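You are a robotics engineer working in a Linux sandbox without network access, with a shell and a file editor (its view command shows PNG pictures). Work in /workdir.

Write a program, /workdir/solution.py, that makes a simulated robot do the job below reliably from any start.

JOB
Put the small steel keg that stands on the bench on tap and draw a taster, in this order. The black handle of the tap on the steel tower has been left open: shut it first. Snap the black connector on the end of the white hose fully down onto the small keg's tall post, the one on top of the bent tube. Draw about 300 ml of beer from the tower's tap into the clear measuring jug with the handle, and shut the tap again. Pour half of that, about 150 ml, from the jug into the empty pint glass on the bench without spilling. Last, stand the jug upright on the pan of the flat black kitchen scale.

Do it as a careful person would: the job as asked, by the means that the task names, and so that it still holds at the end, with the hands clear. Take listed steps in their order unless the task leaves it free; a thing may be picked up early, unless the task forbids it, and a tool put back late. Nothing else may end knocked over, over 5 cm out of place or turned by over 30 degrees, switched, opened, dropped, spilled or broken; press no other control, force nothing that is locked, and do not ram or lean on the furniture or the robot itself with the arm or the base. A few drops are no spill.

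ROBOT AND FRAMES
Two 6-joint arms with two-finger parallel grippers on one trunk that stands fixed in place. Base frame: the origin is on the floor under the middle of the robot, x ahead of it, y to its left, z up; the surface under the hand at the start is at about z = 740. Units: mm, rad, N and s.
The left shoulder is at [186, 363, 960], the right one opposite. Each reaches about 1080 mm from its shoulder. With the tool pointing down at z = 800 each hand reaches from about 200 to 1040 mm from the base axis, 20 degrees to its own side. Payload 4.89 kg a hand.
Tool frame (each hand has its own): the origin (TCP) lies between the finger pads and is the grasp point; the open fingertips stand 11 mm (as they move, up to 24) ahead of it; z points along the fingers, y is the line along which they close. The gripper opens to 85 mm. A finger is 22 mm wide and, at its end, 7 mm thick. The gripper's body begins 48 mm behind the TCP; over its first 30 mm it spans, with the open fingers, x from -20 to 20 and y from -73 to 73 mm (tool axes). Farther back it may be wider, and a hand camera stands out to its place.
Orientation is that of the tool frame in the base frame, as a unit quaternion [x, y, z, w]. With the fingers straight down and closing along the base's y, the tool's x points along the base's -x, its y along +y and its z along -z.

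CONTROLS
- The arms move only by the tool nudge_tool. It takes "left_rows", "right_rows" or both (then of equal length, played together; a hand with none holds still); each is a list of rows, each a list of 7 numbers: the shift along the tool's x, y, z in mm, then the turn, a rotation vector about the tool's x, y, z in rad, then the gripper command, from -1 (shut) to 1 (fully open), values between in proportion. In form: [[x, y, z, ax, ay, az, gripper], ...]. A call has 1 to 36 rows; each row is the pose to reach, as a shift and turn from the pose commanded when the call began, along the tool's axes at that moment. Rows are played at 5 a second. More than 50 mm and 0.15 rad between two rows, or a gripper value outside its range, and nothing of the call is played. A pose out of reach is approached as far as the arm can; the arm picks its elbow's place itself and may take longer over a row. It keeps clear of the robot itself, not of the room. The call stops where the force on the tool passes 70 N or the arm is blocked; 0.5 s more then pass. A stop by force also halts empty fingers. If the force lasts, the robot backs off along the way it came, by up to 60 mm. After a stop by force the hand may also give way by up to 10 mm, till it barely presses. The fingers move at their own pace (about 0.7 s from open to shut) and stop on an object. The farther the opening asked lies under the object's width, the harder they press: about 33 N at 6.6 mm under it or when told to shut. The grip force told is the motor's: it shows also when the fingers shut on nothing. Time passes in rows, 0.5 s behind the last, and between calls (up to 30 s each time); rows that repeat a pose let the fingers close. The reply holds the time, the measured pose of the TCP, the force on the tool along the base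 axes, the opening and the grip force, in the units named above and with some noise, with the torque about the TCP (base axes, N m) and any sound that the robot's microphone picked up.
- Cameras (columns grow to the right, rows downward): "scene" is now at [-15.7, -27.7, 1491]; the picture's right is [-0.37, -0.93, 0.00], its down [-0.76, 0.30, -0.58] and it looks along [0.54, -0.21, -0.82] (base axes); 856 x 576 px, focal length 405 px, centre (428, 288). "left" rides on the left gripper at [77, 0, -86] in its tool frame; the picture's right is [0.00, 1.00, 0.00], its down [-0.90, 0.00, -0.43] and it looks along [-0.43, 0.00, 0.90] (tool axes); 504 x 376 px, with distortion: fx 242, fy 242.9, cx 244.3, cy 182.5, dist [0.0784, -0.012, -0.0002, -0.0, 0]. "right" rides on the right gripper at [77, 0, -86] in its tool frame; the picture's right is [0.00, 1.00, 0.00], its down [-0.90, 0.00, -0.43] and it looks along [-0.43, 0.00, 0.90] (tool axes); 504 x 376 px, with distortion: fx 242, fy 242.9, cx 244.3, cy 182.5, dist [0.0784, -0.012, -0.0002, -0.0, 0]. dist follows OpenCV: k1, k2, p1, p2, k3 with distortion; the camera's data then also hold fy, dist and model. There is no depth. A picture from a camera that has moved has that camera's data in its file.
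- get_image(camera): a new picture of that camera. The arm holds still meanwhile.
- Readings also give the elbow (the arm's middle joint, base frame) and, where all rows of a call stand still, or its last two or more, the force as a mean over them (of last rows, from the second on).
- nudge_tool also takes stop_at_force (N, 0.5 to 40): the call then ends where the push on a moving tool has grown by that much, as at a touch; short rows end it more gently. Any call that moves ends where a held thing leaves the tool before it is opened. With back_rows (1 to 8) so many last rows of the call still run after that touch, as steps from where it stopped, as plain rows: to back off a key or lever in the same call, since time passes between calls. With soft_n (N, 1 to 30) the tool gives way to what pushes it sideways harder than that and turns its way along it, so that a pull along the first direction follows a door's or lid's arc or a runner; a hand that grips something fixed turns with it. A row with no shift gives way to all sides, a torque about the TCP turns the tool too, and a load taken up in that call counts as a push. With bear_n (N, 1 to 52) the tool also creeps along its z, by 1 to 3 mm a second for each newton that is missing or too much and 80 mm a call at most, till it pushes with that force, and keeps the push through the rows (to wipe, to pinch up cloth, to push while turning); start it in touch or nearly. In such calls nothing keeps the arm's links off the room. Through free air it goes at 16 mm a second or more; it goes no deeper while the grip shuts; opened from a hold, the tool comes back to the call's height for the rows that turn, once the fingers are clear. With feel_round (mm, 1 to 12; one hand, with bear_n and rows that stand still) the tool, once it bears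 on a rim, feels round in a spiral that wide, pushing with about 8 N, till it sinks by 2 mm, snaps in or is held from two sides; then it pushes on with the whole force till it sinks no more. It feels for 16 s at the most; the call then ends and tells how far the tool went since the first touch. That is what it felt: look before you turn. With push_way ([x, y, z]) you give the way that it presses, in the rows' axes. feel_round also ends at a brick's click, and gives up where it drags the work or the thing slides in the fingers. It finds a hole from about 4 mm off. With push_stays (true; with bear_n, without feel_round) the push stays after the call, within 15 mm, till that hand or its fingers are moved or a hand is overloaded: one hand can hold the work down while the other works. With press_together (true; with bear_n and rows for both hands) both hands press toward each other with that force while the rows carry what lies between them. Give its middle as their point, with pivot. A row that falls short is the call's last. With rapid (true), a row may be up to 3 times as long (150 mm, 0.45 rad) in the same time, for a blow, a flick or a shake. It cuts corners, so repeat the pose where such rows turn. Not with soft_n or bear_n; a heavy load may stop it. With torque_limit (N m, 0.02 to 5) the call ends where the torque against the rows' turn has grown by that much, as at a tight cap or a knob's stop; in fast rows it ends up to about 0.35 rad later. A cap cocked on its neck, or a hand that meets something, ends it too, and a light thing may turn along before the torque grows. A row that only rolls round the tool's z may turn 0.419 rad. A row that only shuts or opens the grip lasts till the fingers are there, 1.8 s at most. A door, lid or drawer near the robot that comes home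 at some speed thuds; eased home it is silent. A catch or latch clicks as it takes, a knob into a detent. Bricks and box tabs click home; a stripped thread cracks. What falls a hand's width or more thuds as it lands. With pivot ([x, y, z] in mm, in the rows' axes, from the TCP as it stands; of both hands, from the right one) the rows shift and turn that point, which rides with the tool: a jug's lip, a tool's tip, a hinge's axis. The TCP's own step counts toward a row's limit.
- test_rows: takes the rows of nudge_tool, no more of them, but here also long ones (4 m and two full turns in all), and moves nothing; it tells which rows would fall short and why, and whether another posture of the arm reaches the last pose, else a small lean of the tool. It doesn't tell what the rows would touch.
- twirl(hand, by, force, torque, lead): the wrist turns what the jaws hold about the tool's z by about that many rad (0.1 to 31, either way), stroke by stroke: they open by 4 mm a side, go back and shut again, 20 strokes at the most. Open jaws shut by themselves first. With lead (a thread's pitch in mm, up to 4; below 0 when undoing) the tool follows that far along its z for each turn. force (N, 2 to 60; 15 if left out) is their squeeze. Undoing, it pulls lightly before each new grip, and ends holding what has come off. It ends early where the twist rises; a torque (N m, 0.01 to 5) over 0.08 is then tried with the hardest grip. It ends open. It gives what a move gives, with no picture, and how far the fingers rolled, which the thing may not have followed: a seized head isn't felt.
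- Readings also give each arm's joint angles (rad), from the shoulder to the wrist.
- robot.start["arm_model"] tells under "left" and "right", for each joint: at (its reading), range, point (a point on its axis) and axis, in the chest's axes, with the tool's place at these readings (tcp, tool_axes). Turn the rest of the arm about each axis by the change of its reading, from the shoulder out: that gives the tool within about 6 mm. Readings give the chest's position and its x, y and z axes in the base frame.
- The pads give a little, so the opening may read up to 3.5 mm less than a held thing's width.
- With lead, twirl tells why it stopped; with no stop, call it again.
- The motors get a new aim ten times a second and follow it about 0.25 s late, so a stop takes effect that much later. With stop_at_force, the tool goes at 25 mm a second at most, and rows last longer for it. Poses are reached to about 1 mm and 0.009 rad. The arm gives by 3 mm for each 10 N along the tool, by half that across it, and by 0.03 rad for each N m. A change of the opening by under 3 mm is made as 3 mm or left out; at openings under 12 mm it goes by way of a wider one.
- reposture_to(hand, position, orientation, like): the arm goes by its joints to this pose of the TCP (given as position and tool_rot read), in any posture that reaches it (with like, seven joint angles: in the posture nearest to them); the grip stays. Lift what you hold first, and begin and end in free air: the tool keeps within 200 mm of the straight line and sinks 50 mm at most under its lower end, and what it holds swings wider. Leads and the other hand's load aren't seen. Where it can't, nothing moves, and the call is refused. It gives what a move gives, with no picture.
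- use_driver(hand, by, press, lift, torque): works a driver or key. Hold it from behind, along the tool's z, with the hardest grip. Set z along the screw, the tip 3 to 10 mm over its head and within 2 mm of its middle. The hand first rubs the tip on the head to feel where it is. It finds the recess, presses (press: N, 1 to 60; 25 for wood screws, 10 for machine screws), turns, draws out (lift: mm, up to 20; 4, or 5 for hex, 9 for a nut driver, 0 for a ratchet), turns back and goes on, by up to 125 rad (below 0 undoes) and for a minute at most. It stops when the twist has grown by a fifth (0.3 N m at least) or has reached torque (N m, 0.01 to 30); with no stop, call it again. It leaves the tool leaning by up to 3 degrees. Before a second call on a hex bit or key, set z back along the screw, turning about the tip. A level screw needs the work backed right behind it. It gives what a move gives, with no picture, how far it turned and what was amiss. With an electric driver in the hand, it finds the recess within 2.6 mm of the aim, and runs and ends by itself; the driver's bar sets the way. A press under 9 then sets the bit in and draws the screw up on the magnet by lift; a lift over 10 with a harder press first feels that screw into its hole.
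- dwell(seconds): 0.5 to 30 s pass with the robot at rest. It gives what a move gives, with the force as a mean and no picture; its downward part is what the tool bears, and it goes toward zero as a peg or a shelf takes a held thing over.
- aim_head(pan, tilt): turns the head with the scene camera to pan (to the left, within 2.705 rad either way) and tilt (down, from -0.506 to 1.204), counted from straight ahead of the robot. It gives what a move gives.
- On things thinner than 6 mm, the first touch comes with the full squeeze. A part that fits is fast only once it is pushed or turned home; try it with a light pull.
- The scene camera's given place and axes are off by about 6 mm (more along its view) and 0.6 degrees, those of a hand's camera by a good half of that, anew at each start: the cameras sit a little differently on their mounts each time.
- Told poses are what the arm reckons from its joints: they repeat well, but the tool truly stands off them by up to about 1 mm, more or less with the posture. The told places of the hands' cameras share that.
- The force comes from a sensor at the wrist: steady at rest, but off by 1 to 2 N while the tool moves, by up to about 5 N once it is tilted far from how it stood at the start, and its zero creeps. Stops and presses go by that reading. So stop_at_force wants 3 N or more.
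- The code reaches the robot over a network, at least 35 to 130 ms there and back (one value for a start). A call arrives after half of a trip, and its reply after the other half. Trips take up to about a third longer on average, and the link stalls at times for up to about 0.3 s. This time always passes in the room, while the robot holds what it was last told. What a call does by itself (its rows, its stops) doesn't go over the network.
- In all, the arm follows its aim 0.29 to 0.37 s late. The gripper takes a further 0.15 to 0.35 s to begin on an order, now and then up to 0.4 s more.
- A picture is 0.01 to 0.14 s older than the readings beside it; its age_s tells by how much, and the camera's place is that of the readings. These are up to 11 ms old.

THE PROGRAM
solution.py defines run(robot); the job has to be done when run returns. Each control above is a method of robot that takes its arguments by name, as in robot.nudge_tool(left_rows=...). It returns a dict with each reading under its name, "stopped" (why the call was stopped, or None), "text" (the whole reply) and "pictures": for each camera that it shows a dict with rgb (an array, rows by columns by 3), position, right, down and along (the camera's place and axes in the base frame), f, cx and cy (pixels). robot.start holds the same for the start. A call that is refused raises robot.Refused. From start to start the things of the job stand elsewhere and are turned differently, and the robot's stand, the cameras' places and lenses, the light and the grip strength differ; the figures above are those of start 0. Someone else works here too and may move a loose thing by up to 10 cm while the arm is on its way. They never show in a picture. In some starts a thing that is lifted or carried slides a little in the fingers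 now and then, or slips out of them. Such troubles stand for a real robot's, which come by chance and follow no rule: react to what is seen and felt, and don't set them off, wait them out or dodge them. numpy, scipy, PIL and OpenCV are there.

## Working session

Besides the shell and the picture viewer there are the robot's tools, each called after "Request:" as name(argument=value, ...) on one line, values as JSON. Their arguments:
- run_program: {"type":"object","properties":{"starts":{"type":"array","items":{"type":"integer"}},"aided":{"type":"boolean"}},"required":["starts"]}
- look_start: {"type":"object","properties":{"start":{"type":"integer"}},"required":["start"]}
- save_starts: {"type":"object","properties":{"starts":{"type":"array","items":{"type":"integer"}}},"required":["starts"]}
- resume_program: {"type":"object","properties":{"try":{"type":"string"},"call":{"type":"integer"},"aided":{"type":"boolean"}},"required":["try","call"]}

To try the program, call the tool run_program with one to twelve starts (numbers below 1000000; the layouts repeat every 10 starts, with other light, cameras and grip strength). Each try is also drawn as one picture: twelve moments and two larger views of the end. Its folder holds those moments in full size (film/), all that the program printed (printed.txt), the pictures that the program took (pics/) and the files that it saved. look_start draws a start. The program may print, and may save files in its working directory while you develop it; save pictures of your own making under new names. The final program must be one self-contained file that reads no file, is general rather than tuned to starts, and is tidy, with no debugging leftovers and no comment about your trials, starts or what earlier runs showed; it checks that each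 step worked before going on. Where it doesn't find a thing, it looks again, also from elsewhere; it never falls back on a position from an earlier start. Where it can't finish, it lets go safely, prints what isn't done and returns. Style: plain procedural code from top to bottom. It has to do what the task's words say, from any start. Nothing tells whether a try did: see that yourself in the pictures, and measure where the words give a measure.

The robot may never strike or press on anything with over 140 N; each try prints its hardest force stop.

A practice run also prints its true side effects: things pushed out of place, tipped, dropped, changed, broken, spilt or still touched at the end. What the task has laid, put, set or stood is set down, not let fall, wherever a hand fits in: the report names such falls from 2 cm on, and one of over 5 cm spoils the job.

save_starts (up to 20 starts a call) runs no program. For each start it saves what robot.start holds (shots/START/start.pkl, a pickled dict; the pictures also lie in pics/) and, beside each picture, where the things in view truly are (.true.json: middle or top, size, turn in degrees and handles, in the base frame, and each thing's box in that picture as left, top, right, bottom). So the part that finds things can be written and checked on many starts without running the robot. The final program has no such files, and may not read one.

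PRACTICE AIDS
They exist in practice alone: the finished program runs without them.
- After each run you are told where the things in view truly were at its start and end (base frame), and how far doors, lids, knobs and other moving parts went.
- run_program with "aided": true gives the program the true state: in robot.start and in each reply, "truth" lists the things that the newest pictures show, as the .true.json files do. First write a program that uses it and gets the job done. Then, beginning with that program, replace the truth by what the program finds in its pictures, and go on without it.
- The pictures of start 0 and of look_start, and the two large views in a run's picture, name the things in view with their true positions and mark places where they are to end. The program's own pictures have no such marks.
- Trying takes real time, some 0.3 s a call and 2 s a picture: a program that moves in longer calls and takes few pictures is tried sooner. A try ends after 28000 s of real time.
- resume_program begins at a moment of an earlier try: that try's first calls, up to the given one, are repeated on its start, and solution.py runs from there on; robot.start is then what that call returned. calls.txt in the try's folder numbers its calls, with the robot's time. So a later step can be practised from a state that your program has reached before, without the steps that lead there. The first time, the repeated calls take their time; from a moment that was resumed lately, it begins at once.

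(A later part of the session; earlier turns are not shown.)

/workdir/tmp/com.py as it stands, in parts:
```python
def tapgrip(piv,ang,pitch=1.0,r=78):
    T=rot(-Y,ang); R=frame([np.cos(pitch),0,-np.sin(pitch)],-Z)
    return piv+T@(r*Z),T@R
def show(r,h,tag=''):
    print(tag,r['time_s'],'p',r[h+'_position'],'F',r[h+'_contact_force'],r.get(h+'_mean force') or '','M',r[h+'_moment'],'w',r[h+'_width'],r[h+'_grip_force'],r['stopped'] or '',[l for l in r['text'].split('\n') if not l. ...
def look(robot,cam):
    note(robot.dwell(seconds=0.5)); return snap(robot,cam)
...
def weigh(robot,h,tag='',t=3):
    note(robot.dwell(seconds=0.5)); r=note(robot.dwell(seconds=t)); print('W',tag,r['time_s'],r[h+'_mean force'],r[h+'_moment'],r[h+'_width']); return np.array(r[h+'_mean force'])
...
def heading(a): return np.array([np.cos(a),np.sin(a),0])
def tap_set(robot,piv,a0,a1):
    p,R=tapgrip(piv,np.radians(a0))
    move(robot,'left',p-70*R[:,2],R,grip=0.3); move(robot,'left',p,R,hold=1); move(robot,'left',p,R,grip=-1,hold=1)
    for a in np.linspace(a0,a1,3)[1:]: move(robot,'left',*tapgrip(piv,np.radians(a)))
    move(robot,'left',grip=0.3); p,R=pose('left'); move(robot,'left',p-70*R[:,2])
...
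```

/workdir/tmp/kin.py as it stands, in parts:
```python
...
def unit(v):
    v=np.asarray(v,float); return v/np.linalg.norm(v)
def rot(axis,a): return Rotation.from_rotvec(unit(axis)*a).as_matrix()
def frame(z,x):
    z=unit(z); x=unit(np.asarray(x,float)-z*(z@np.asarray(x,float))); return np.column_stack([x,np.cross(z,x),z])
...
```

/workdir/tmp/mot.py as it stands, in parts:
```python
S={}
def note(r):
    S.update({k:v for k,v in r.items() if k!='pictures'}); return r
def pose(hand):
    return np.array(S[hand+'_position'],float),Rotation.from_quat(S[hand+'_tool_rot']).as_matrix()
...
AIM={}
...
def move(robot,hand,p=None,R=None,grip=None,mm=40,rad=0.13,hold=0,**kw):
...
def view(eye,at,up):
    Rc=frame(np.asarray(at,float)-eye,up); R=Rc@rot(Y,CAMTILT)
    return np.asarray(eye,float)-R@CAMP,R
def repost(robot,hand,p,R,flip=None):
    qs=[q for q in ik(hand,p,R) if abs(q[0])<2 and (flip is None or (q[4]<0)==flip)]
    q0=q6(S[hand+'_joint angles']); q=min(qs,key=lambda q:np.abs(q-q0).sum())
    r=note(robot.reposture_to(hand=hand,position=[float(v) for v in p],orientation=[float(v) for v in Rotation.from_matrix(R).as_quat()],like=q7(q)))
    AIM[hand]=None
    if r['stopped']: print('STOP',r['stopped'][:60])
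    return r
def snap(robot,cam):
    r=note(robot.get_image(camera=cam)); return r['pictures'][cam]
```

```bash
cd /workdir; ls; ls tmp; cat tmp/kin.py; cat tmp/mot.py; cat tmp/com.py
```

```text
pics
runs
shots
solution.py
start0
tmp
cal.py
cal2.py
cam.py
com.py
e1.py
e2.py
e3.py
e4.py
e5.py
e6.py
kin.py
last.sh
m0.png
m1.png
m2.png
m3.png
m4.png
m_left.npy
m_right.npy
mk.sh
mot.py
ov.py
sh.py
summ.py
v.png
import numpy as np
from scipy.spatial.transform import Rotation
X,Y,Z=np.eye(3)
def unit(v):
    v=np.asarray(v,float); return v/np.linalg.norm(v)
def rot(axis,a): return Rotation.from_rotvec(unit(axis)*a).as_matrix()
def frame(z,x):
    z=unit(z); x=unit(np.asarray(x,float)-z*(z@np.asarray(x,float))); return np.column_stack([x,np.cross(z,x),z])
LIM=np.array([[-2.967,2.967],[-1.658,1.954],[0.035,2.862],[-1.151,4.764],[-2.967,2.967],[-3.054,3.054]])
BASE={'left':np.array([60.,420,960]),'right':np.array([60.,-420,960])}
SG={'left':-1,'right':1}
def fk(hand,q):
    s=SG[hand]; yaw=s*q[0]
    r=np.array([np.cos(yaw),np.sin(yaw),0]); a=np.array([-np.sin(yaw),np.cos(yaw),0])
    b=BASE[hand]
    up=np.sin(q[1])*r+np.cos(q[1])*Z; fo=np.sin(q[1]+q[2])*r+np.cos(q[1]+q[2])*Z
    ph=q[1]+q[2]-q[3]; d=np.cos(ph)*r-np.sin(ph)*Z
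    z=np.cos(q[4])*s*a+np.sin(q[4])*(-np.sin(ph)*r-np.cos(ph)*Z)
    x=rot(z,s*q[5])@(-d)
    e=b+425*up; w1=e+392*fo+s*7*a; w2=w1+s*127*a; w3=w2+100*d
    return w3+242*z,np.column_stack([x,np.cross(z,x),z]),[b+s*138*a,e+s*138*a,e+s*7*a,w1,w2,w3]
def ik(hand,p,R):
    s=SG[hand]; z=R[:,2]; w=np.asarray(p,float)-242*z-BASE[hand]; h=np.hypot(w[0],w[1]); out=[]
    if h<135: return out
    for yaw in (np.arctan2(w[1],w[0])-s*np.arcsin(134/h),np.arctan2(w[1],w[0])+np.pi+s*np.arcsin(134/h)):
        yaw=(yaw+np.pi)%(2*np.pi)-np.pi
        r=np.array([np.cos(yaw),np.sin(yaw),0]); a=np.array([-np.sin(yaw),np.cos(yaw),0])
        for f in (1,-1):
            q5=f*np.arccos(np.clip(s*a@z,-1,1)); ph=np.arctan2(-f*z@r,-f*z[2]); d=np.cos(ph)*r-np.sin(ph)*Z
            v=w-100*d; u,t=v@r,v[2]; c=(u*u+t*t-425**2-392**2)/(2*425*392)
            if abs(c)>1: continue
            q3=np.arccos(c); q2=np.arctan2(u,t)-np.arctan2(392*np.sin(q3),425+392*c)
            q4=(q2+q3-ph+1.34)%(2*np.pi)-1.34
            q6=s*np.arctan2(np.cross(-d,R[:,0])@z,-d@R[:,0])
            q=np.array([s*yaw,q2,q3,q4,q5,q6])
            if np.all(q>LIM[:,0]) and np.all(q<LIM[:,1]): out.append(q)
    return out
def q7(q): return [float(v) for v in (q[0],q[1],0,q[2],q[3],q[4],q[5])]
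def q6(q): return np.array([q[0],q[1],q[3],q[4],q[5],q[6]])
S={}
def note(r):
    S.update({k:v for k,v in r.items() if k!='pictures'}); return r
def pose(hand):
    return np.array(S[hand+'_position'],float),Rotation.from_quat(S[hand+'_tool_rot']).as_matrix()
GRIP={'left':1.0,'right':1.0}
AIM={}
def aim(hand): return AIM.get(hand) or pose(hand)
def rows_to(hand,p,R,grip,mm,rad,hold=0):
    p0,R0=aim(hand); d=R0.T@(np.asarray(p,float)-p0); w=Rotation.from_matrix(R0.T@R).as_rotvec()
    n=max(1,int(np.ceil(max(np.linalg.norm(d)/mm,np.linalg.norm(w)/rad))))
    rows=[[*(d*k/n),*(w*k/n),grip] for k in range(1,n+1)]
    return [[float(v) for v in r] for r in rows+rows[-1:]*hold]
def move(robot,hand,p=None,R=None,grip=None,mm=40,rad=0.13,hold=0,**kw):
    p=aim(hand)[0] if p is None else np.asarray(p,float); R=aim(hand)[1] if R is None else R
    if grip is not None: GRIP[hand]=grip
    while True:
        rows=rows_to(hand,p,R,GRIP[hand],mm,rad,hold)
        r=note(robot.nudge_tool(**{hand+'_rows':rows[:36]},**kw))
        AIM[hand]=(p,R) if len(rows)<=36 and not r['stopped'] and 'out of reach' not in r['text'] else None
        if r['stopped'] or len(rows)<=36: break
    if r['stopped']: print('STOP',r['stopped'][:60])
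    e=np.linalg.norm(pose(hand)[0]-p)
    if e>12: print('short by',round(e,1),pose(hand)[0])
    return r
CAMP=np.array([77.,0,-86]); CAMTILT=np.arctan2(0.431,0.902)
def view(eye,at,up):
    Rc=frame(np.asarray(at,float)-eye,up); R=Rc@rot(Y,CAMTILT)
    return np.asarray(eye,float)-R@CAMP,R
def repost(robot,hand,p,R,flip=None):
    qs=[q for q in ik(hand,p,R) if abs(q[0])<2 and (flip is None or (q[4]<0)==flip)]
    q0=q6(S[hand+'_joint angles']); q=min(qs,key=lambda q:np.abs(q-q0).sum())
    r=note(robot.reposture_to(hand=hand,position=[float(v) for v in p],orientation=[float(v) for v in Rotation.from_matrix(R).as_quat()],like=q7(q)))
    AIM[hand]=None
    if r['stopped']: print('STOP',r['stopped'][:60])
    return r
def snap(robot,cam):
    r=note(robot.get_image(camera=cam)); return r['pictures'][cam]
def tapgrip(piv,ang,pitch=1.0,r=78):
    T=rot(-Y,ang); R=frame([np.cos(pitch),0,-np.sin(pitch)],-Z)
    return piv+T@(r*Z),T@R
def show(r,h,tag=''):
    print(tag,r['time_s'],'p',r[h+'_position'],'F',r[h+'_contact_force'],r.get(h+'_mean force') or '','M',r[h+'_moment'],'w',r[h+'_width'],r[h+'_grip_force'],r['stopped'] or '',[l for l in r['text'].split('\n') if not l.startswith(('left_','right_','left joints','right joints','chest','head','time'))] or '')
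def look(robot,cam):
    note(robot.dwell(seconds=0.5)); return snap(robot,cam)
np.set_printoptions(precision=3,suppress=True)
def weigh(robot,h,tag='',t=3):
    note(robot.dwell(seconds=0.5)); r=note(robot.dwell(seconds=t)); print('W',tag,r['time_s'],r[h+'_mean force'],r[h+'_moment'],r[h+'_width']); return np.array(r[h+'_mean force'])
def truth(robot,names=('measuring jug',),cam='scene'):
    r=note(robot.get_image(camera=cam))
    T=r.get('truth',[]); T=T['things'] if isinstance(T,dict) else T
    for t in T:
        if t['name'] in names: print('   T',{k:v for k,v in t.items() if k not in('box','size')})
def heading(a): return np.array([np.cos(a),np.sin(a),0])
def tap_set(robot,piv,a0,a1):
    p,R=tapgrip(piv,np.radians(a0))
    move(robot,'left',p-70*R[:,2],R,grip=0.3); move(robot,'left',p,R,hold=1); move(robot,'left',p,R,grip=-1,hold=1)
    for a in np.linspace(a0,a1,3)[1:]: move(robot,'left',*tapgrip(piv,np.radians(a)))
    move(robot,'left',grip=0.3); p,R=pose('left'); move(robot,'left',p-70*R[:,2])
def connect(robot,off):
    al=np.radians(5); R=frame([np.sin(al),0,-np.cos(al)],-X); p=np.array([387,-251,766.2])+off
    move(robot,'right',[360,-280,1300],frame(-Z,-X))
    move(robot,'right',p-50*R[:,2],R,grip=0.0,hold=2)
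    move(robot,'right',p,R,mm=10,hold=2); move(robot,'right',p,R,grip=-1,hold=2)
    mouth=R.T@(np.array([401.5,-251,752.5])+off-p)
    u=unit([-0.23,-0.17,0.96]); top=np.array([483.7,-67.7,1180])+29*u+off
    R2=frame(-u,rot(Z,-np.radians(50))@-Y)@frame(X,-Y).T@R
    move(robot,'right',[420,-280,1000]+off,R); move(robot,'right',[480,-230,1230]+off,R2)
    move(robot,'right',top+45*u-R2@mouth,R2,hold=2); move(robot,'right',top+8*u-R2@mouth,R2,hold=2)
    r=note(robot.nudge_tool(right_rows=[[0,0,0,0,0,0,-1]]*10,bear_n=21,feel_round=5,push_way=[float(v) for v in R2.T@-u])); show(r,'right','feel')
    p,R=pose('right'); print('depth',(top-p-R@mouth)@u)
    move(robot,'right',grip=0.2,hold=2); move(robot,'right',p-60*R[:,2]); move(robot,'right',[400,-450,1300],frame(-Z,-X))
```

```bash
cd /workdir; cat tmp/cam.py; cat tmp/sh.py; cat tmp/mk.sh; cat tmp/ov.py; cat tmp/last.sh; cat tmp/e6.py; ls runs; ls shots/0 shots/0/pics
```

```text
import numpy as np, cv2, json, pickle
from PIL import Image
def load(path):
    p=json.load(open(path[:-4]+'.json'))
    p={k:(np.array(v) if isinstance(v,list) else v) for k,v in p.items()}
    p['rgb']=np.array(Image.open(path).convert('RGB'))
    return p
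def project(p,P):
    d=np.asarray(P,float)-p['position']
    z=d@p['along']; z=np.where(z>1,z,1e-6)
    x=d@p['right']/z; y=d@p['down']/z
    if 'dist' in p:
        k1,k2,p1,p2,k3=p['dist']; r2=np.minimum(x*x+y*y,3.0); g=1+r2*(k1+r2*(k2+r2*k3))
        x,y=x*g+2*p1*x*y+p2*(r2+2*x*x), y*g+p1*(r2+2*y*y)+2*p2*x*y
    return np.stack([p['cx']+p['f']*x,p['cy']+p.get('fy',p['f'])*y],-1)
def ray(p,uv):
    uv=np.asarray(uv,float)
    xd=(uv[...,0]-p['cx'])/p['f']; yd=(uv[...,1]-p['cy'])/p.get('fy',p['f'])
    x,y=xd,yd
    if 'dist' in p:
        k1,k2,p1,p2,k3=p['dist']
        for _ in range(10):
            r2=x*x+y*y; g=1+r2*(k1+r2*(k2+r2*k3))
            x,y=(xd-2*p1*x*y-p2*(r2+2*x*x))/g,(yd-p1*(r2+2*y*y)-2*p2*x*y)/g
    d=x[...,None]*p['right']+y[...,None]*p['down']+p['along']
    return d/np.linalg.norm(d,axis=-1,keepdims=True)
def onz(p,uv,z):
    d=ray(p,uv); return p['position']+d*((z-p['position'][2])/d[...,2])[...,None]
def plane(p,o,a,b,ra,rb,step):
    "rows go along a (from ra[0] to ra[1]), columns along b"
    A=np.arange(ra[0],ra[1],step*np.sign(ra[1]-ra[0])); B=np.arange(rb[0],rb[1],step*np.sign(rb[1]-rb[0]))
    P=np.array(o,float)+A[:,None,None]*np.array(a,float)+B[None,:,None]*np.array(b,float)
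    uv=project(p,P).astype(np.float32)
    return cv2.remap(p['rgb'],uv[...,0],uv[...,1],cv2.INTER_CUBIC),A,B
def grid(im,A,B,g):
    im=im.copy()
    for v in np.arange(np.ceil(min(A)/g)*g,max(A),g):
        i=int(np.argmin(abs(A-v))); im[i,::3]=(0,255,255); cv2.putText(im,'%d'%v,(0,i),0,0.35,(255,0,0))
    for v in np.arange(np.ceil(min(B)/g)*g,max(B),g):
        i=int(np.argmin(abs(B-v))); im[::3,i]=(0,255,255); cv2.putText(im,'%d'%v,(i,10),0,0.35,(255,0,0))
    return im
def tri(ps,uvs):
    M=np.zeros((3,3)); b=np.zeros(3)
    for p,uv in zip(ps,uvs):
        d=ray(p,np.array(uv,float)); Q=np.eye(3)-np.outer(d,d); M+=Q; b+=Q@p['position']
    return np.linalg.solve(M,b)
def sheet(ims,cols,path,scale=1):
    h=max(i.shape[0] for i in ims); w=max(i.shape[1] for i in ims)
    rows=-(-len(ims)//cols); S=np.zeros((rows*h,cols*w,3),np.uint8)
    for k,i in enumerate(ims):
        if i.ndim==2: i=np.dstack([i]*3)
        S[k//cols*h:k//cols*h+i.shape[0],k%cols*w:k%cols*w+i.shape[1]]=i
    if scale!=1: S=cv2.resize(S,None,fx=scale,fy=scale,interpolation=cv2.INTER_AREA if scale<1 else cv2.INTER_CUBIC)
    Image.fromarray(S).save(path)
import sys,glob
from cam import *
d=sys.argv[1]; fs=sorted(glob.glob(f'../runs/{d}*/pics/*.png'))
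sel=sys.argv[2]; cols=int(sys.argv[3]) if len(sys.argv)>3 else 3; sc=float(sys.argv[4]) if len(sys.argv)>4 else 1
fs=[f for f in fs if not f.split('/')[-1].startswith('000')]
if ':' in sel: fs=eval('fs[%s]'%sel)
elif sel[0].isdigit(): fs=[f for f in fs if int(f.split('/')[-1][:3]) in map(int,sel.split(','))]
else: fs=[f for f in fs if sel in f.split('/')[-1]]
ims=[]
for f in fs:
    im=load(f)['rgb'].copy(); cv2.putText(im,f.split('/')[-1][:-4],(2,12),0,0.45,(255,255,0)); ims.append(im)
sheet(ims,cols,'v.png',sc); print(len(ims))
#!/bin/bash
cd /workdir/tmp; cat kin.py mot.py "$@" > ../solution.py
from cal2 import *
def ring(c,ax,r,n=60):
    F=frame(ax,[0.3,0.5,0.7]); t=np.linspace(0,2*np.pi,n); return c+r*(np.outer(np.cos(t),F[:,0])+np.outer(np.sin(t),F[:,1]))
def zoom(p,pts,c,hw,hh,k=3,gam=0.6):
    u,v=np.round(project(p,c)).astype(int)
    im=cv2.getRectSubPix(p['rgb'],(2*hw+1,2*hh+1),(float(u),float(v)))
    im=cv2.resize((255*(im/255.)**gam).astype(np.uint8),None,fx=k,fy=k,interpolation=cv2.INTER_CUBIC)
    for P,col in pts:
        for a in (project(p,P)-[u-hw,v-hh]+0.5)*k-0.5:
            x,y=np.round(a).astype(int)
            if 0<=y<im.shape[0] and 0<=x<im.shape[1]: im[y,x]=col
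    return im
ls -d /workdir/runs/* | tail -1
def run(robot):
    note(robot.start); GRIP['right']=-1
    al=np.radians(5); R=frame([np.sin(al),0,-np.cos(al)],-X); p=np.array([387,-251,766.2])
    mouth=R.T@(np.array([401.5,-251,752.5])-p)
    u=unit([-0.23,-0.17,0.96]); top=np.array([483.7,-67.7,1180])+29*u
    R2=frame(-u,rot(Z,-np.radians(50))@-Y)@frame(X,-Y).T@R
    move(robot,'right',top+6*u-R2@mouth,R2,hold=2)
    for k in range(12):
        snap(robot,'right'); show(note(robot.dwell(seconds=1 if k<6 else 5)),'right')
002_start1
003_start1
004_start1
005_start1
006_start1
007_start1
008_start1
009_start1
010_start1
011_start1
012_start1
shots/0:
pics
start.pkl

shots/0/pics:
000_left.json
000_left.png
000_left.true.json
000_right.json
000_right.png
000_right.true.json
000_scene.json
000_scene.png
000_scene.true.json
```

View /workdir/shots/1/pics/000_scene.png

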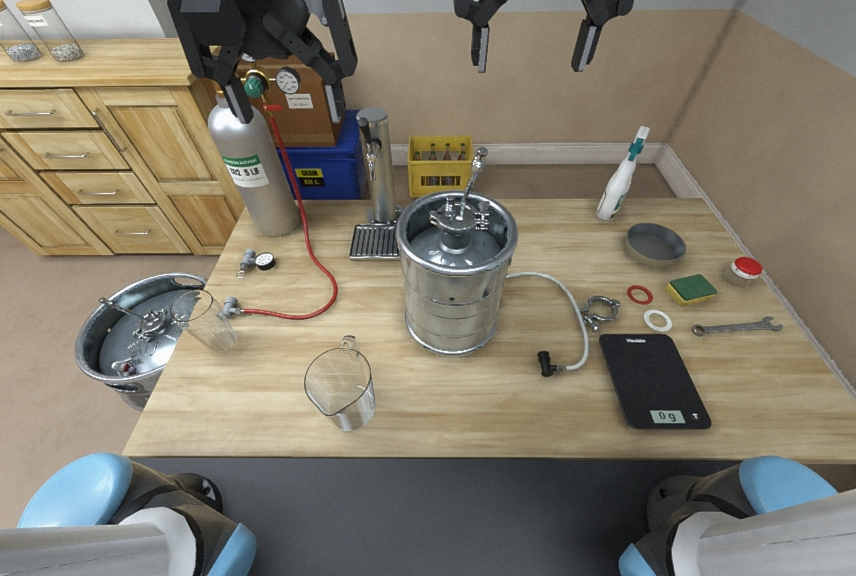

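```bash
cd /workdir; cat shots/1/pics/000_scene.true.json; cat runs/008_start1/calls.txt | head -50; for i in 002 003 004 005 006 007 008 009 010 011 012; do echo $i $(wc -l < runs/${i}_start1/calls.txt) $(ls runs/${i}_start1/pics/*.png | wc -l); done
```

```text
{"time_s": 0.0, "things": [{"name": "tap handle", "centre": [788.0, 150.0, 1074.0], "handles": [[782.0, 150.0, 1084.0]], "moves": "turns", "axis": [0.0, -1.0, 0.0], "pivot": [820.0, 150.0, 1023.0], "now": 32.0, "shut_open": [0.0, 32.0], "box": [358, 117, 372, 146]}, {"name": "small keg beer post", "centre": [480.0, -70.0, 1194.0], "moves": "turns", "axis": [-0.23, -0.17, 0.96], "pivot": [484.0, -68.0, 1180.0], "now": 0.0, "shut_open": [0.0, 180.0], "box": [471, 147, 488, 171]}, {"name": "measuring jug", "centre": [295.0, 171.0, 812.0], "size": [173.0, 120.0, 145.0], "yaw": -3.0, "tilt": 0, "foot_top_z": [740.0, 885.0], "handles": [[375.0, 167.0, 820.0]], "box": [304, 335, 375, 431]}, {"name": "pint glass", "centre": [437.0, 501.0, 815.0], "size": [87.0, 84.0, 150.0], "yaw": 180.0, "tilt": 0, "foot_top_z": [740.0, 890.0], "box": [170, 290, 237, 353]}, {"name": "kitchen scale pan", "top": [358.0, -470.0, 758.0], "size": [146.0, 140.0], "yaw": -90.0}, {"name": "small keg gas post", "centre": [516.0, -32.0, 1081.0], "moves": "turns", "axis": [0.0, 0.0, 1.0], "pivot": [516.0, -32.0, 1066.0], "now": 0.0, "shut_open": [0.0, 180.0], "box": [445, 195, 455, 215]}, {"name": "small keg clamp", "centre": [492.0, -45.0, 1057.0], "size": [108.0, 45.0, 17.0], "yaw": -98.0, "tilt": 0, "foot_top_z": [1049.0, 1066.0], "box": [429, 211, 489, 236]}, {"name": "small keg clamp swing bolt", "centre": [507.0, -91.0, 1057.0], "handles": [[538.0, -96.0, 1057.0]], "moves": "turns", "axis": [0.0, 0.0, -1.0], "pivot": [490.0, -89.0, 1057.0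], "now": 0.1, "shut_open": [0.0, 95.0], "box": [479, 216, 485, 228]}, {"name": "small keg clamp jaw", "centre": [530.0, -48.0, 1057.0], "handles": [[514.0, -90.0, 1057.0]], "moves": "turns", "axis": [0.0, 0.0, 1.0], "pivot": [515.0, 0.0, 1057.0], "now": -0.2, "shut_open": [0.0, 115.0], "box": [430, 202, 489, 220]}, {"name": "small keg clamp wing nut", "centre": [538.0, -96.0, 1057.0], "handles": [[543.0, -96.0, 1057.0]], "moves": "turns", "axis": [0.99, -0.14, 0.0], "pivot": [518.0, -93.0, 1057.0], "now": 4.8, "shut_open": [0.0, 2520.0], "box": [478, 201, 490, 212]}, {"name": "small keg cap", "centre": [508.0, -45.0, 983.0], "size": [66.0, 64.0, 403.0], "yaw": 0.0, "tilt": 0, "foot_top_z": [782.0, 1185.0], "handles": [[495.0, -59.0, 1130.0]], "box": [440, 167, 482, 226]}]}1 2.5 s nudge_tool
2 4.5 s nudge_tool
3 5.8 s nudge_tool
4 6.9 s nudge_tool
5 8.2 s nudge_tool
6 9.6 s nudge_tool
7 11.9 s nudge_tool
8 13.0 s nudge_tool
9 15.8 s nudge_tool
10 17.5 s nudge_tool
11 21.2 s nudge_tool
12 23.5 s nudge_tool
13 25.5 s nudge_tool
14 27.4 s nudge_tool
15 30.7 s nudge_tool
16 32.6 s nudge_tool
17 34.0 s nudge_tool
18 35.3 s nudge_tool
19 36.3 s dwell
20 36.5 s get_image
21 38.0 s nudge_tool
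22 41.1 s nudge_tool
23 42.4 s nudge_tool
24 43.5 s dwell
25 43.6 s get_image
26 44.7 s nudge_tool
27 46.8 s nudge_tool
28 48.1 s nudge_tool
29 49.2 s dwell
30 49.3 s get_image
31 50.6 s nudge_tool
32 52.8 s nudge_tool
33 54.3 s nudge_tool
34 56.6 s nudge_tool
35 57.9 s nudge_tool
36 59.0 s dwell
37 59.1 s get_image
002 29 14
003 35 15
004 51 20
005 60 21
006 104 25
007 143 0
008 37 4
009 42 12
010 70 1
011 83 1
012 133 1ls: cannot access 'runs/007_start1/pics/*.png': No such file or directory
```

```bash
cd /workdir/tmp; cat e5.py | head -60; grep -l "772" e*.py; sed -n 1,60p e3.py
```

```text
def run(robot):
    note(robot.start); GRIP['right']=-1
    al=np.radians(5); R=frame([np.sin(al),0,-np.cos(al)],-X); p=np.array([387,-251,766.2])
    mouth=R.T@(np.array([401.5,-251,752.5])-p)
    u=unit([-0.23,-0.17,0.96]); top=np.array([483.7,-67.7,1180])+29*u
    R2=frame(-u,rot(Z,-np.radians(50))@-Y)@frame(X,-Y).T@R
    e1=R2[:,1]; e2=np.cross(u,e1)
    def rep(r):
        p,R=pose('right'); F=np.array(r['right_contact_force'])-[-1.5,0.7,0.5]; m=p+R@mouth-top
        print('%.1f(%.1f,%.1f) F%.0f(%.0f,%.0f)%s'%(-m@u,m@e1,m@e2,F@u,F@e1,F@e2,' SNAP' if 'snap' in r['text'] else ''),end=' | ')
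        return m
    def go(a,b,d,t=0,**kw):
        R=rot(e2,t)@R2
        return move(robot,'right',top+a*e1+b*e2-d*u-R@mouth,R,mm=kw.pop('mm',2),rad=0.03,hold=1,**kw)
    sg=np.sign(np.cross(e2,e1)@u)
    go(0,0,-6)
    for a,b in [(2,0),(-2,0),(0,2),(0,-2),(1.5,2.5),(-1.5,-2.5),(-2.5,2),(2.5,-2),(0,0)]:
        print('\ntilt',a,b,end=': ')
        t=0.14*sg
        go(a-4,b,-6,t); rep(go(a-4,b,0,t)); rep(go(a+3,b,0.3,t,mm=1)); rep(go(a+3,b,1,t/2)); m=rep(go(a+3,b,2,0))
        m=rep(go(m@e1,m@e2,3,0)); m=rep(go(m@e1,m@e2,max(3,-m@u+3),0))
        go(m@e1,m@e2,-6)
    for a,b,w in [(1,0,3),(0,-1.5,3),(-1.5,1.5,3),(1,1,2)]:
        print('\nfeel',a,b,w,end=': ')
        go(a,b,-6); go(a,b,-3); t=S['time_s']
        r=note(robot.nudge_tool(right_rows=[[0,0,0,0,0,0,-1]]*10,bear_n=10,feel_round=w,push_way=[float(v) for v in R2.T@-u])); m=rep(r); AIM['right']=None; print(S['time_s']-t,end='')
        go(m@e1,m@e2,-6)
    look(robot,'right')
e4.py
def run(robot):
    note(robot.start)
    move(robot,'left',[400,200,1330],frame(-Z,-X))
    move(robot,'left',*view(np.array([400,40,1250.]),[478,-72,1215],-Z)); look(robot,'left')
    al=np.radians(5); R=frame([np.sin(al),0,-np.cos(al)],-X); p=np.array([387,-251,766.2])
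    move(robot,'right',[360,-280,1300],frame(-Z,-X))
    move(robot,'right',p-100*R[:,2],R); print(S['right_joint angles'])
    move(robot,'right',p-60*R[:,2],R,hold=2); look(robot,'right')
    move(robot,'right',p-20*R[:,2],R,grip=0.0,hold=2); look(robot,'right')
    show(move(robot,'right',p,R,mm=10,hold=2),'right','down'); look(robot,'right')
    show(move(robot,'right',p,R,grip=-1,hold=2),'right','shut'); look(robot,'right')
    if S['right_width']<10: return
    mouth=R.T@(np.array([401.5,-251,752.5])-p); ax=R.T@X
    show(move(robot,'right',p+[0,0,60],R,hold=2),'right','lift'); look(robot,'right')
    u=unit([-0.23,-0.17,0.96]); top=np.array([483.7,-67.7,1180])+29*u
    C=frame(-u,rot(Z,-np.radians(50))@-Y)@frame(X,-Y).T; R2=C@R
    show(move(robot,'right',[420,-280,1000],R,hold=2),'right','up'); look(robot,'scene')
    show(move(robot,'right',[480,-230,1230],R2,hold=2),'right','up'); look(robot,'scene'); print(S['right_joint angles'])
    show(move(robot,'right',top+45*u-R2@mouth-50*R2[:,2],R2,hold=2),'right','over'); look(robot,'right')
    show(move(robot,'right',top+45*u-R2@mouth,R2,hold=2),'right','over'); look(robot,'right')
    show(move(robot,'right',top+10*u-R2@mouth,R2,hold=2),'right','over'); look(robot,'right'); look(robot,'left'); look(robot,'scene'); print(S['right_joint angles'])
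    for d in (0,-5,-10,-14,-18,-22,-26,-30):
        r=move(robot,'right',top+d*u-R2@mouth,R2,mm=2,hold=2); show(r,'right',d)
        p,R=pose('right'); print('   depth',(top-p-R@mouth)@u,'F',np.array(r['right_contact_force'])@u)
        if np.array(r['right_contact_force'])@u>35: break
    look(robot,'left'); look(robot,'right')
    show(move(robot,'right',grip=0.2,hold=2),'right','open')
    p,R=pose('right'); move(robot,'right',p-60*R[:,2]); look(robot,'left'); look(robot,'right');look(robot,'scene')
```

```bash
cd /workdir/tmp; cat e4.py; cat > e7.py <<'EOF'
def run(robot):
    note(robot.start)
    piv=np.array([820,150,1023.])
    move(robot,'left',[500,300,1330],frame(-Z,-X))
    tap_set(robot,piv,32,-2)
    move(robot,'left',[500,350,1300],frame(-Z,-X))
    al=np.radians(5); R=frame([np.sin(al),0,-np.cos(al)],-X); p=np.array([387,-251,766.2])
    move(robot,'right',[360,-280,1300],frame(-Z,-X))
    move(robot,'right',p-50*R[:,2],R,grip=0.0,hold=2)
    move(robot,'right',p,R,mm=10,hold=2); move(robot,'right',p,R,grip=-1,hold=2)
    mouth=R.T@(np.array([401.5,-251,752.5])-p)
    u=unit([-0.23,-0.17,0.96]); top=np.array([483.7,-67.7,1180])+29*u
    R2=frame(-u,rot(Z,-np.radians(50))@-Y)@frame(X,-Y).T@R
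    move(robot,'right',[420,-280,1000],R); move(robot,'right',[480,-230,1230],R2)
    move(robot,'right',top+45*u-R2@mouth,R2,hold=2); look(robot,'right'); move(robot,'right',top+4*u-R2@mouth,R2,hold=2)
    r=note(robot.nudge_tool(right_rows=[[0,0,0,0,0,0,-1]]*10,bear_n=10,feel_round=3,push_way=[float(v) for v in R2.T@-u])); show(r,'right','feel'); AIM['right']=None
    p,R=pose('right'); print('depth',(top-p-R@mouth)@u)
    r=note(robot.nudge_tool(right_rows=[[0,0,0,0,0,0,-1]]*15,bear_n=27,push_way=[float(v) for v in R2.T@-u])); show(r,'right','push')
    p,R=pose('right'); print('depth',(top-p-R@mouth)@u)
    if 'snap' not in r['text']:
        r=note(robot.nudge_tool(right_rows=[[0,0,0,0,0,0,-1]]*15,bear_n=27,push_way=[float(v) for v in R2.T@-u])); show(r,'right','push')
        p,R=pose('right'); print('depth',(top-p-R@mouth)@u)
    move(robot,'right',grip=0.2,hold=2); move(robot,'right',p-60*R[:,2]); look(robot,'right'); move(robot,'right',[400,-450,1300],frame(-Z,-X))
    h=heading(np.radians(-3)); base=np.array([295,171,740.])-15.5*h
    R=frame(-Z,h); p=base+92*h+117*Z
    repost(robot,'left',p+250*Z,R)
    move(robot,'left',p+70*Z,R,grip=0.3); move(robot,'left',p,R,mm=20,hold=1); show(move(robot,'left',grip=-1,hold=2),'left')
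    move(robot,'left',p+200*Z,R); weigh(robot,'left','empty')
    h=heading(np.radians(150)); base=np.array([772,150,758.]); R=frame(-Z,h); p=base+92*h+117*Z
    move(robot,'left',[480,260,1060],frame(-Z,heading(1.3)))
    move(robot,'left',p+120*h+50*Z,R); move(robot,'left',p+14*Z,R,mm=20,hold=1); move(robot,'left',p-6*Z,R,stop_at_force=4)
    move(robot,'left',grip=0.3,hold=1); move(robot,'left',p+100*Z+30*h,R); look(robot,'left')
    move(robot,'left',[600,200,1200],frame(-Z,-X))
    p,R=tapgrip(piv,0)
    move(robot,'left',p-70*R[:,2],R,grip=0.3); move(robot,'left',p,R,hold=1); move(robot,'left',p,R,grip=-1,hold=1)
    print('open',S['time_s'])
    for a in (15,30): move(robot,'left',*tapgrip(piv,np.radians(a)))
    print('opened',S['time_s'])
    for k in range(3): note(robot.dwell(seconds=1.5)); snap(robot,'scene')
    print('shut',S['time_s'])
    for a in (15,-2): move(robot,'left',*tapgrip(piv,np.radians(a)))
    print('is shut',S['time_s'])
    move(robot,'left',grip=0.3); p,R=pose('left'); move(robot,'left',p-70*R[:,2])
    move(robot,'left',*view(np.array([620,240,1050.]),[772,150,800],-Z)); look(robot,'left')
    move(robot,'left',*view(np.array([600,250,900.]),[772,150,760],-Z)); look(robot,'left'); look(robot,'scene')
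EOF
./mk.sh com.py e7.py
```

```text
def run(robot):
    note(robot.start)
    piv=np.array([820,150,1023.])
    move(robot,'left',[560,200,1200],tapgrip(piv,0.56)[1])
    tap_set(robot,piv,32,-1)
    move(robot,'left',[450,250,1250],frame(-Z,-X))
    connect(robot,np.zeros(3))
    a=np.radians(-3); ax=np.array([295,171,740.])-15.5*heading(a)
    def hold(ax,a): return ax+92*heading(a)+[0,0,117],frame(-Z,heading(a))
    p,R=hold(ax,a); print(ik('left',p,R))
    q=[q for q in ik('left',p+[0,0,150],R) if q[4]>0 and abs(q[0])<2][0]
    move(robot,'left',[400,250,1150],frame(-Z,Y)); move(robot,'left',p+[0,0,150],R); look(robot,'left')
    move(robot,'left',p+[0,0,60],R,grip=0.3); look(robot,'left')
    move(robot,'left',p,R,mm=15,hold=2); w0=weigh(robot,'left','free')
    show(move(robot,'left',p,R,grip=-1,hold=2),'left','shut'); truth(robot)
    move(robot,'left',p+[0,0,20],R,mm=10); weigh(robot,'left','empty'); truth(robot); look(robot,'left')
    move(robot,'left',p+[0,0,120],R); weigh(robot,'left','empty')
    move(robot,'left',*hold(np.array([500,250,900.]),np.radians(75)),rad=0.1); truth(robot)
    b=np.radians(150); tray=np.array([772,150,760.])
    move(robot,'left',*hold(np.array([660,200,800.]),b),rad=0.1); truth(robot)
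    move(robot,'left',*hold(tray+[0,0,15],b),mm=25); weigh(robot,'left','empty'); truth(robot)
    show(move(robot,'left',*hold(tray-[0,0,10],b),mm=3,stop_at_force=4),'left','set'); truth(robot)
    show(move(robot,'left',grip=0.3,hold=2),'left','open'); weigh(robot,'left','free'); truth(robot)
    p,R=pose('left'); move(robot,'left',p+[0,0,60]); move(robot,'left',p+[-60,30,200])
    p,R=tapgrip(piv,0)
    move(robot,'left',p-70*R[:,2],R,grip=0.3); move(robot,'left',p,R,hold=1); move(robot,'left',p,R,grip=-1,hold=1)
    for a in (16,32): show(move(robot,'left',*tapgrip(piv,np.radians(a))),'left',a)
    truth(robot,['tap handle']); note(robot.dwell(seconds=7)); snap(robot,'scene'); snap(robot,'left')
    for a in (16,-1): show(move(robot,'left',*tapgrip(piv,np.radians(a))),'left',a)
    move(robot,'left',grip=0.3); p,R=pose('left'); move(robot,'left',p-70*R[:,2])
    move(robot,'left',*view(np.array([560,220,930.]),[772,150,810],-Z),grip=1); look(robot,'left'); truth(robot)
    move(robot,'left',*view(np.array([600,210,1050.]),[772,150,830],-Z)); look(robot,'left')
    p,R=hold(tray,b)
    move(robot,'left',p+[0,0,100],R,grip=0.3); look(robot,'left'); move(robot,'left',p,R,mm=15,hold=2); weigh(robot,'left','free')
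    show(move(robot,'left',p,R,grip=-1,hold=2),'left','shut')
    move(robot,'left',p+[0,0,15],R,mm=5); weigh(robot,'left','full'); truth(robot); weigh(robot,'left','full'); look(robot,'left')
    move(robot,'left',*hold(np.array([660,200,790.]),b),mm=20); weigh(robot,'left','full'); truth(robot)
    move(robot,'left',*hold(np.array([500,250,850.]),b),mm=20); weigh(robot,'left','full'); truth(robot); weigh(robot,'left','full',10); truth(robot)
```

Request:
run_program(starts=[1], aided=true)

```text
start 1: the program ran to its end; ended at 127 s after 66 calls; force stops 0; side effects: none; picture: runs/013_start1/film.png
truly, at the start (base frame, mm): tap handle middle [788.0, 150.0, 1074.0], turned to 32.0 degrees (shut 0.0, open 32.0); small keg beer post middle [480.0, -70.0, 1194.0], turned to 0.0 degrees (shut 0.0, open 180.0); measuring jug middle [295.0, 171.0, 812.0], turned -3.0 degrees; pint glass middle [437.0, 501.0, 815.0], turned 180.0 degrees; kitchen scale pan top [358.0, -470.0, 758.0], turned -90.0 degrees; small keg gas post middle [516.0, -32.0, 1081.0], turned to 0.0 degrees (shut 0.0, open 180.0); small keg clamp middle [492.0, -45.0, 1057.0], turned -98.0 degrees; small keg clamp swing bolt middle [507.0, -91.0, 1057.0], turned to 0.1 degrees (shut 0.0, open 95.0); small keg clamp jaw middle [530.0, -48.0, 1057.0], turned to -0.2 degrees (shut 0.0, open 115.0); small keg clamp wing nut middle [538.0, -96.0, 1057.0], turned to 4.8 degrees (shut 0.0, open 2520.0); small keg cap middle [508.0, -45.0, 983.0], turned 0.0 degrees
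truly, at the end (base frame, mm): tap handle middle [820.0, 150.0, 1083.0], turned to 0.0 degrees (shut 0.0, open 32.0); small keg beer post middle [480.0, -70.0, 1194.0], turned to 0.0 degrees (shut 0.0, open 180.0); measuring jug middle [758.0, 157.0, 830.0], turned 150.0 degrees; pint glass middle [437.0, 501.0, 815.0], turned 180.0 degrees; kitchen scale pan top [358.0, -470.0, 758.0], turned -90.0 degrees; drip tray grate middle [765.0, 150.0, 751.0], turned -90.0 degrees; drip tray middle [765.0, 150.0, 750.0], turned -90.0 degrees; red gas hose middle [698.0, 353.0, 813.0]; small keg middle [509.0, -45.0, 898.0], turned 0.0 degrees; bleeder valve middle [691.0, 488.0, 753.0], turned -90.0 degrees; gas bottle middle [865.0, 421.0, 993.0], turned -90.0 degrees; gas shut-off lever middle [852.0, 374.0, 1101.0], turned to 0.0 degrees (shut 0.0, open 90.0); bleeder collar middle [716.0, 520.0, 753.0], slid to -0.0 (shut 0.0, open 4.0); small keg cap middle [508.0, -45.0, 983.0], turned 0.0 degrees; small keg clamp jaw middle [530.0, -48.0, 1057.0], turned to -0.2 degrees (shut 0.0, open 115.0); small keg gas post middle [516.0, -32.0, 1081.0], turned to 0.0 degrees (shut 0.0, open 180.0)
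truly, parts that move: tap handle turns from 0 (shut) to 32 (open) degrees: 32 at the start, -0 to 32 on the way, 0 at the end; small keg beer post turns from 0 (shut) to 180 (open) degrees: 0 at the start, 0 to 0 on the way, 0 at the end; small keg gas post turns from 0 (shut) to 180 (open) degrees: 0 at the start, 0 to 0 on the way, 0 at the end; small keg clamp swing bolt turns from 0 (shut) to 95 (open) degrees: 0.1 at the start, 0.1 to 0.2 on the way, 0.2 at the end; small keg clamp jaw turns from 0 (shut) to 115 (open) degrees: -0.2 at the start, -0.2 to -0.2 on the way, -0.2 at the end; small keg clamp wing nut turns from 0 (shut) to 2520 (open) degrees: 4.8 at the start, 4.8 to 5.6 on the way, 5.6 at the end; regulator knob turns from 0 (shut) to 300 (open) degrees: 0 at the start, 0 to 0 on the way, 0 at the end; gas shut-off lever turns from 0 (shut) to 90 (open) degrees: 0 at the start, 0 to 0 on the way, 0 at the end
STOP stopped in row 6 (right hand): the held thing left the tool;
feel 52.9 p [483.5, -88.6, 1223.8] F [-3.7, 1.9, 9.4] [-3.17, -0.41, 9.21] M [-0.03, 0.02, -0.08] w 0.0 27.9  ['the right tool went since the first touch: [1.6, -2.1, 0.1]']
depth -2.092635849273528
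push 56.6 p [483.8, -88.7, 1223.4] F [-3.6, -0.2, 25.6] [-3.75, 0.08, 25.41] M [0.26, 0.22, 0.04] w 0.0 28.4  
depth -1.838930447371574
push 60.3 p [483.8, -88.7, 1223.3] F [-3.2, 0.2, 29.1] [-3.6, 0.02, 27.41] M [0.34, 0.25, 0.07] w 0.0 28.6  
depth -1.775477679954982
 78.2 p [371.3, 166.9, 856.7] F [1.0, 0.1, 0.6] [0.61, -0.24, 0.21] M [0.0, 0.12, 0.0] w 22.0 38.0  
W empty 84.5 [0.03, -0.53, -1.45] [0.05, -0.11, -0.01] 22.0
STOP stopped in row 1 (left hand): the force on the tool changed 
open 105.3
opened 108.0
shut 114.4
is shut 117.1
```

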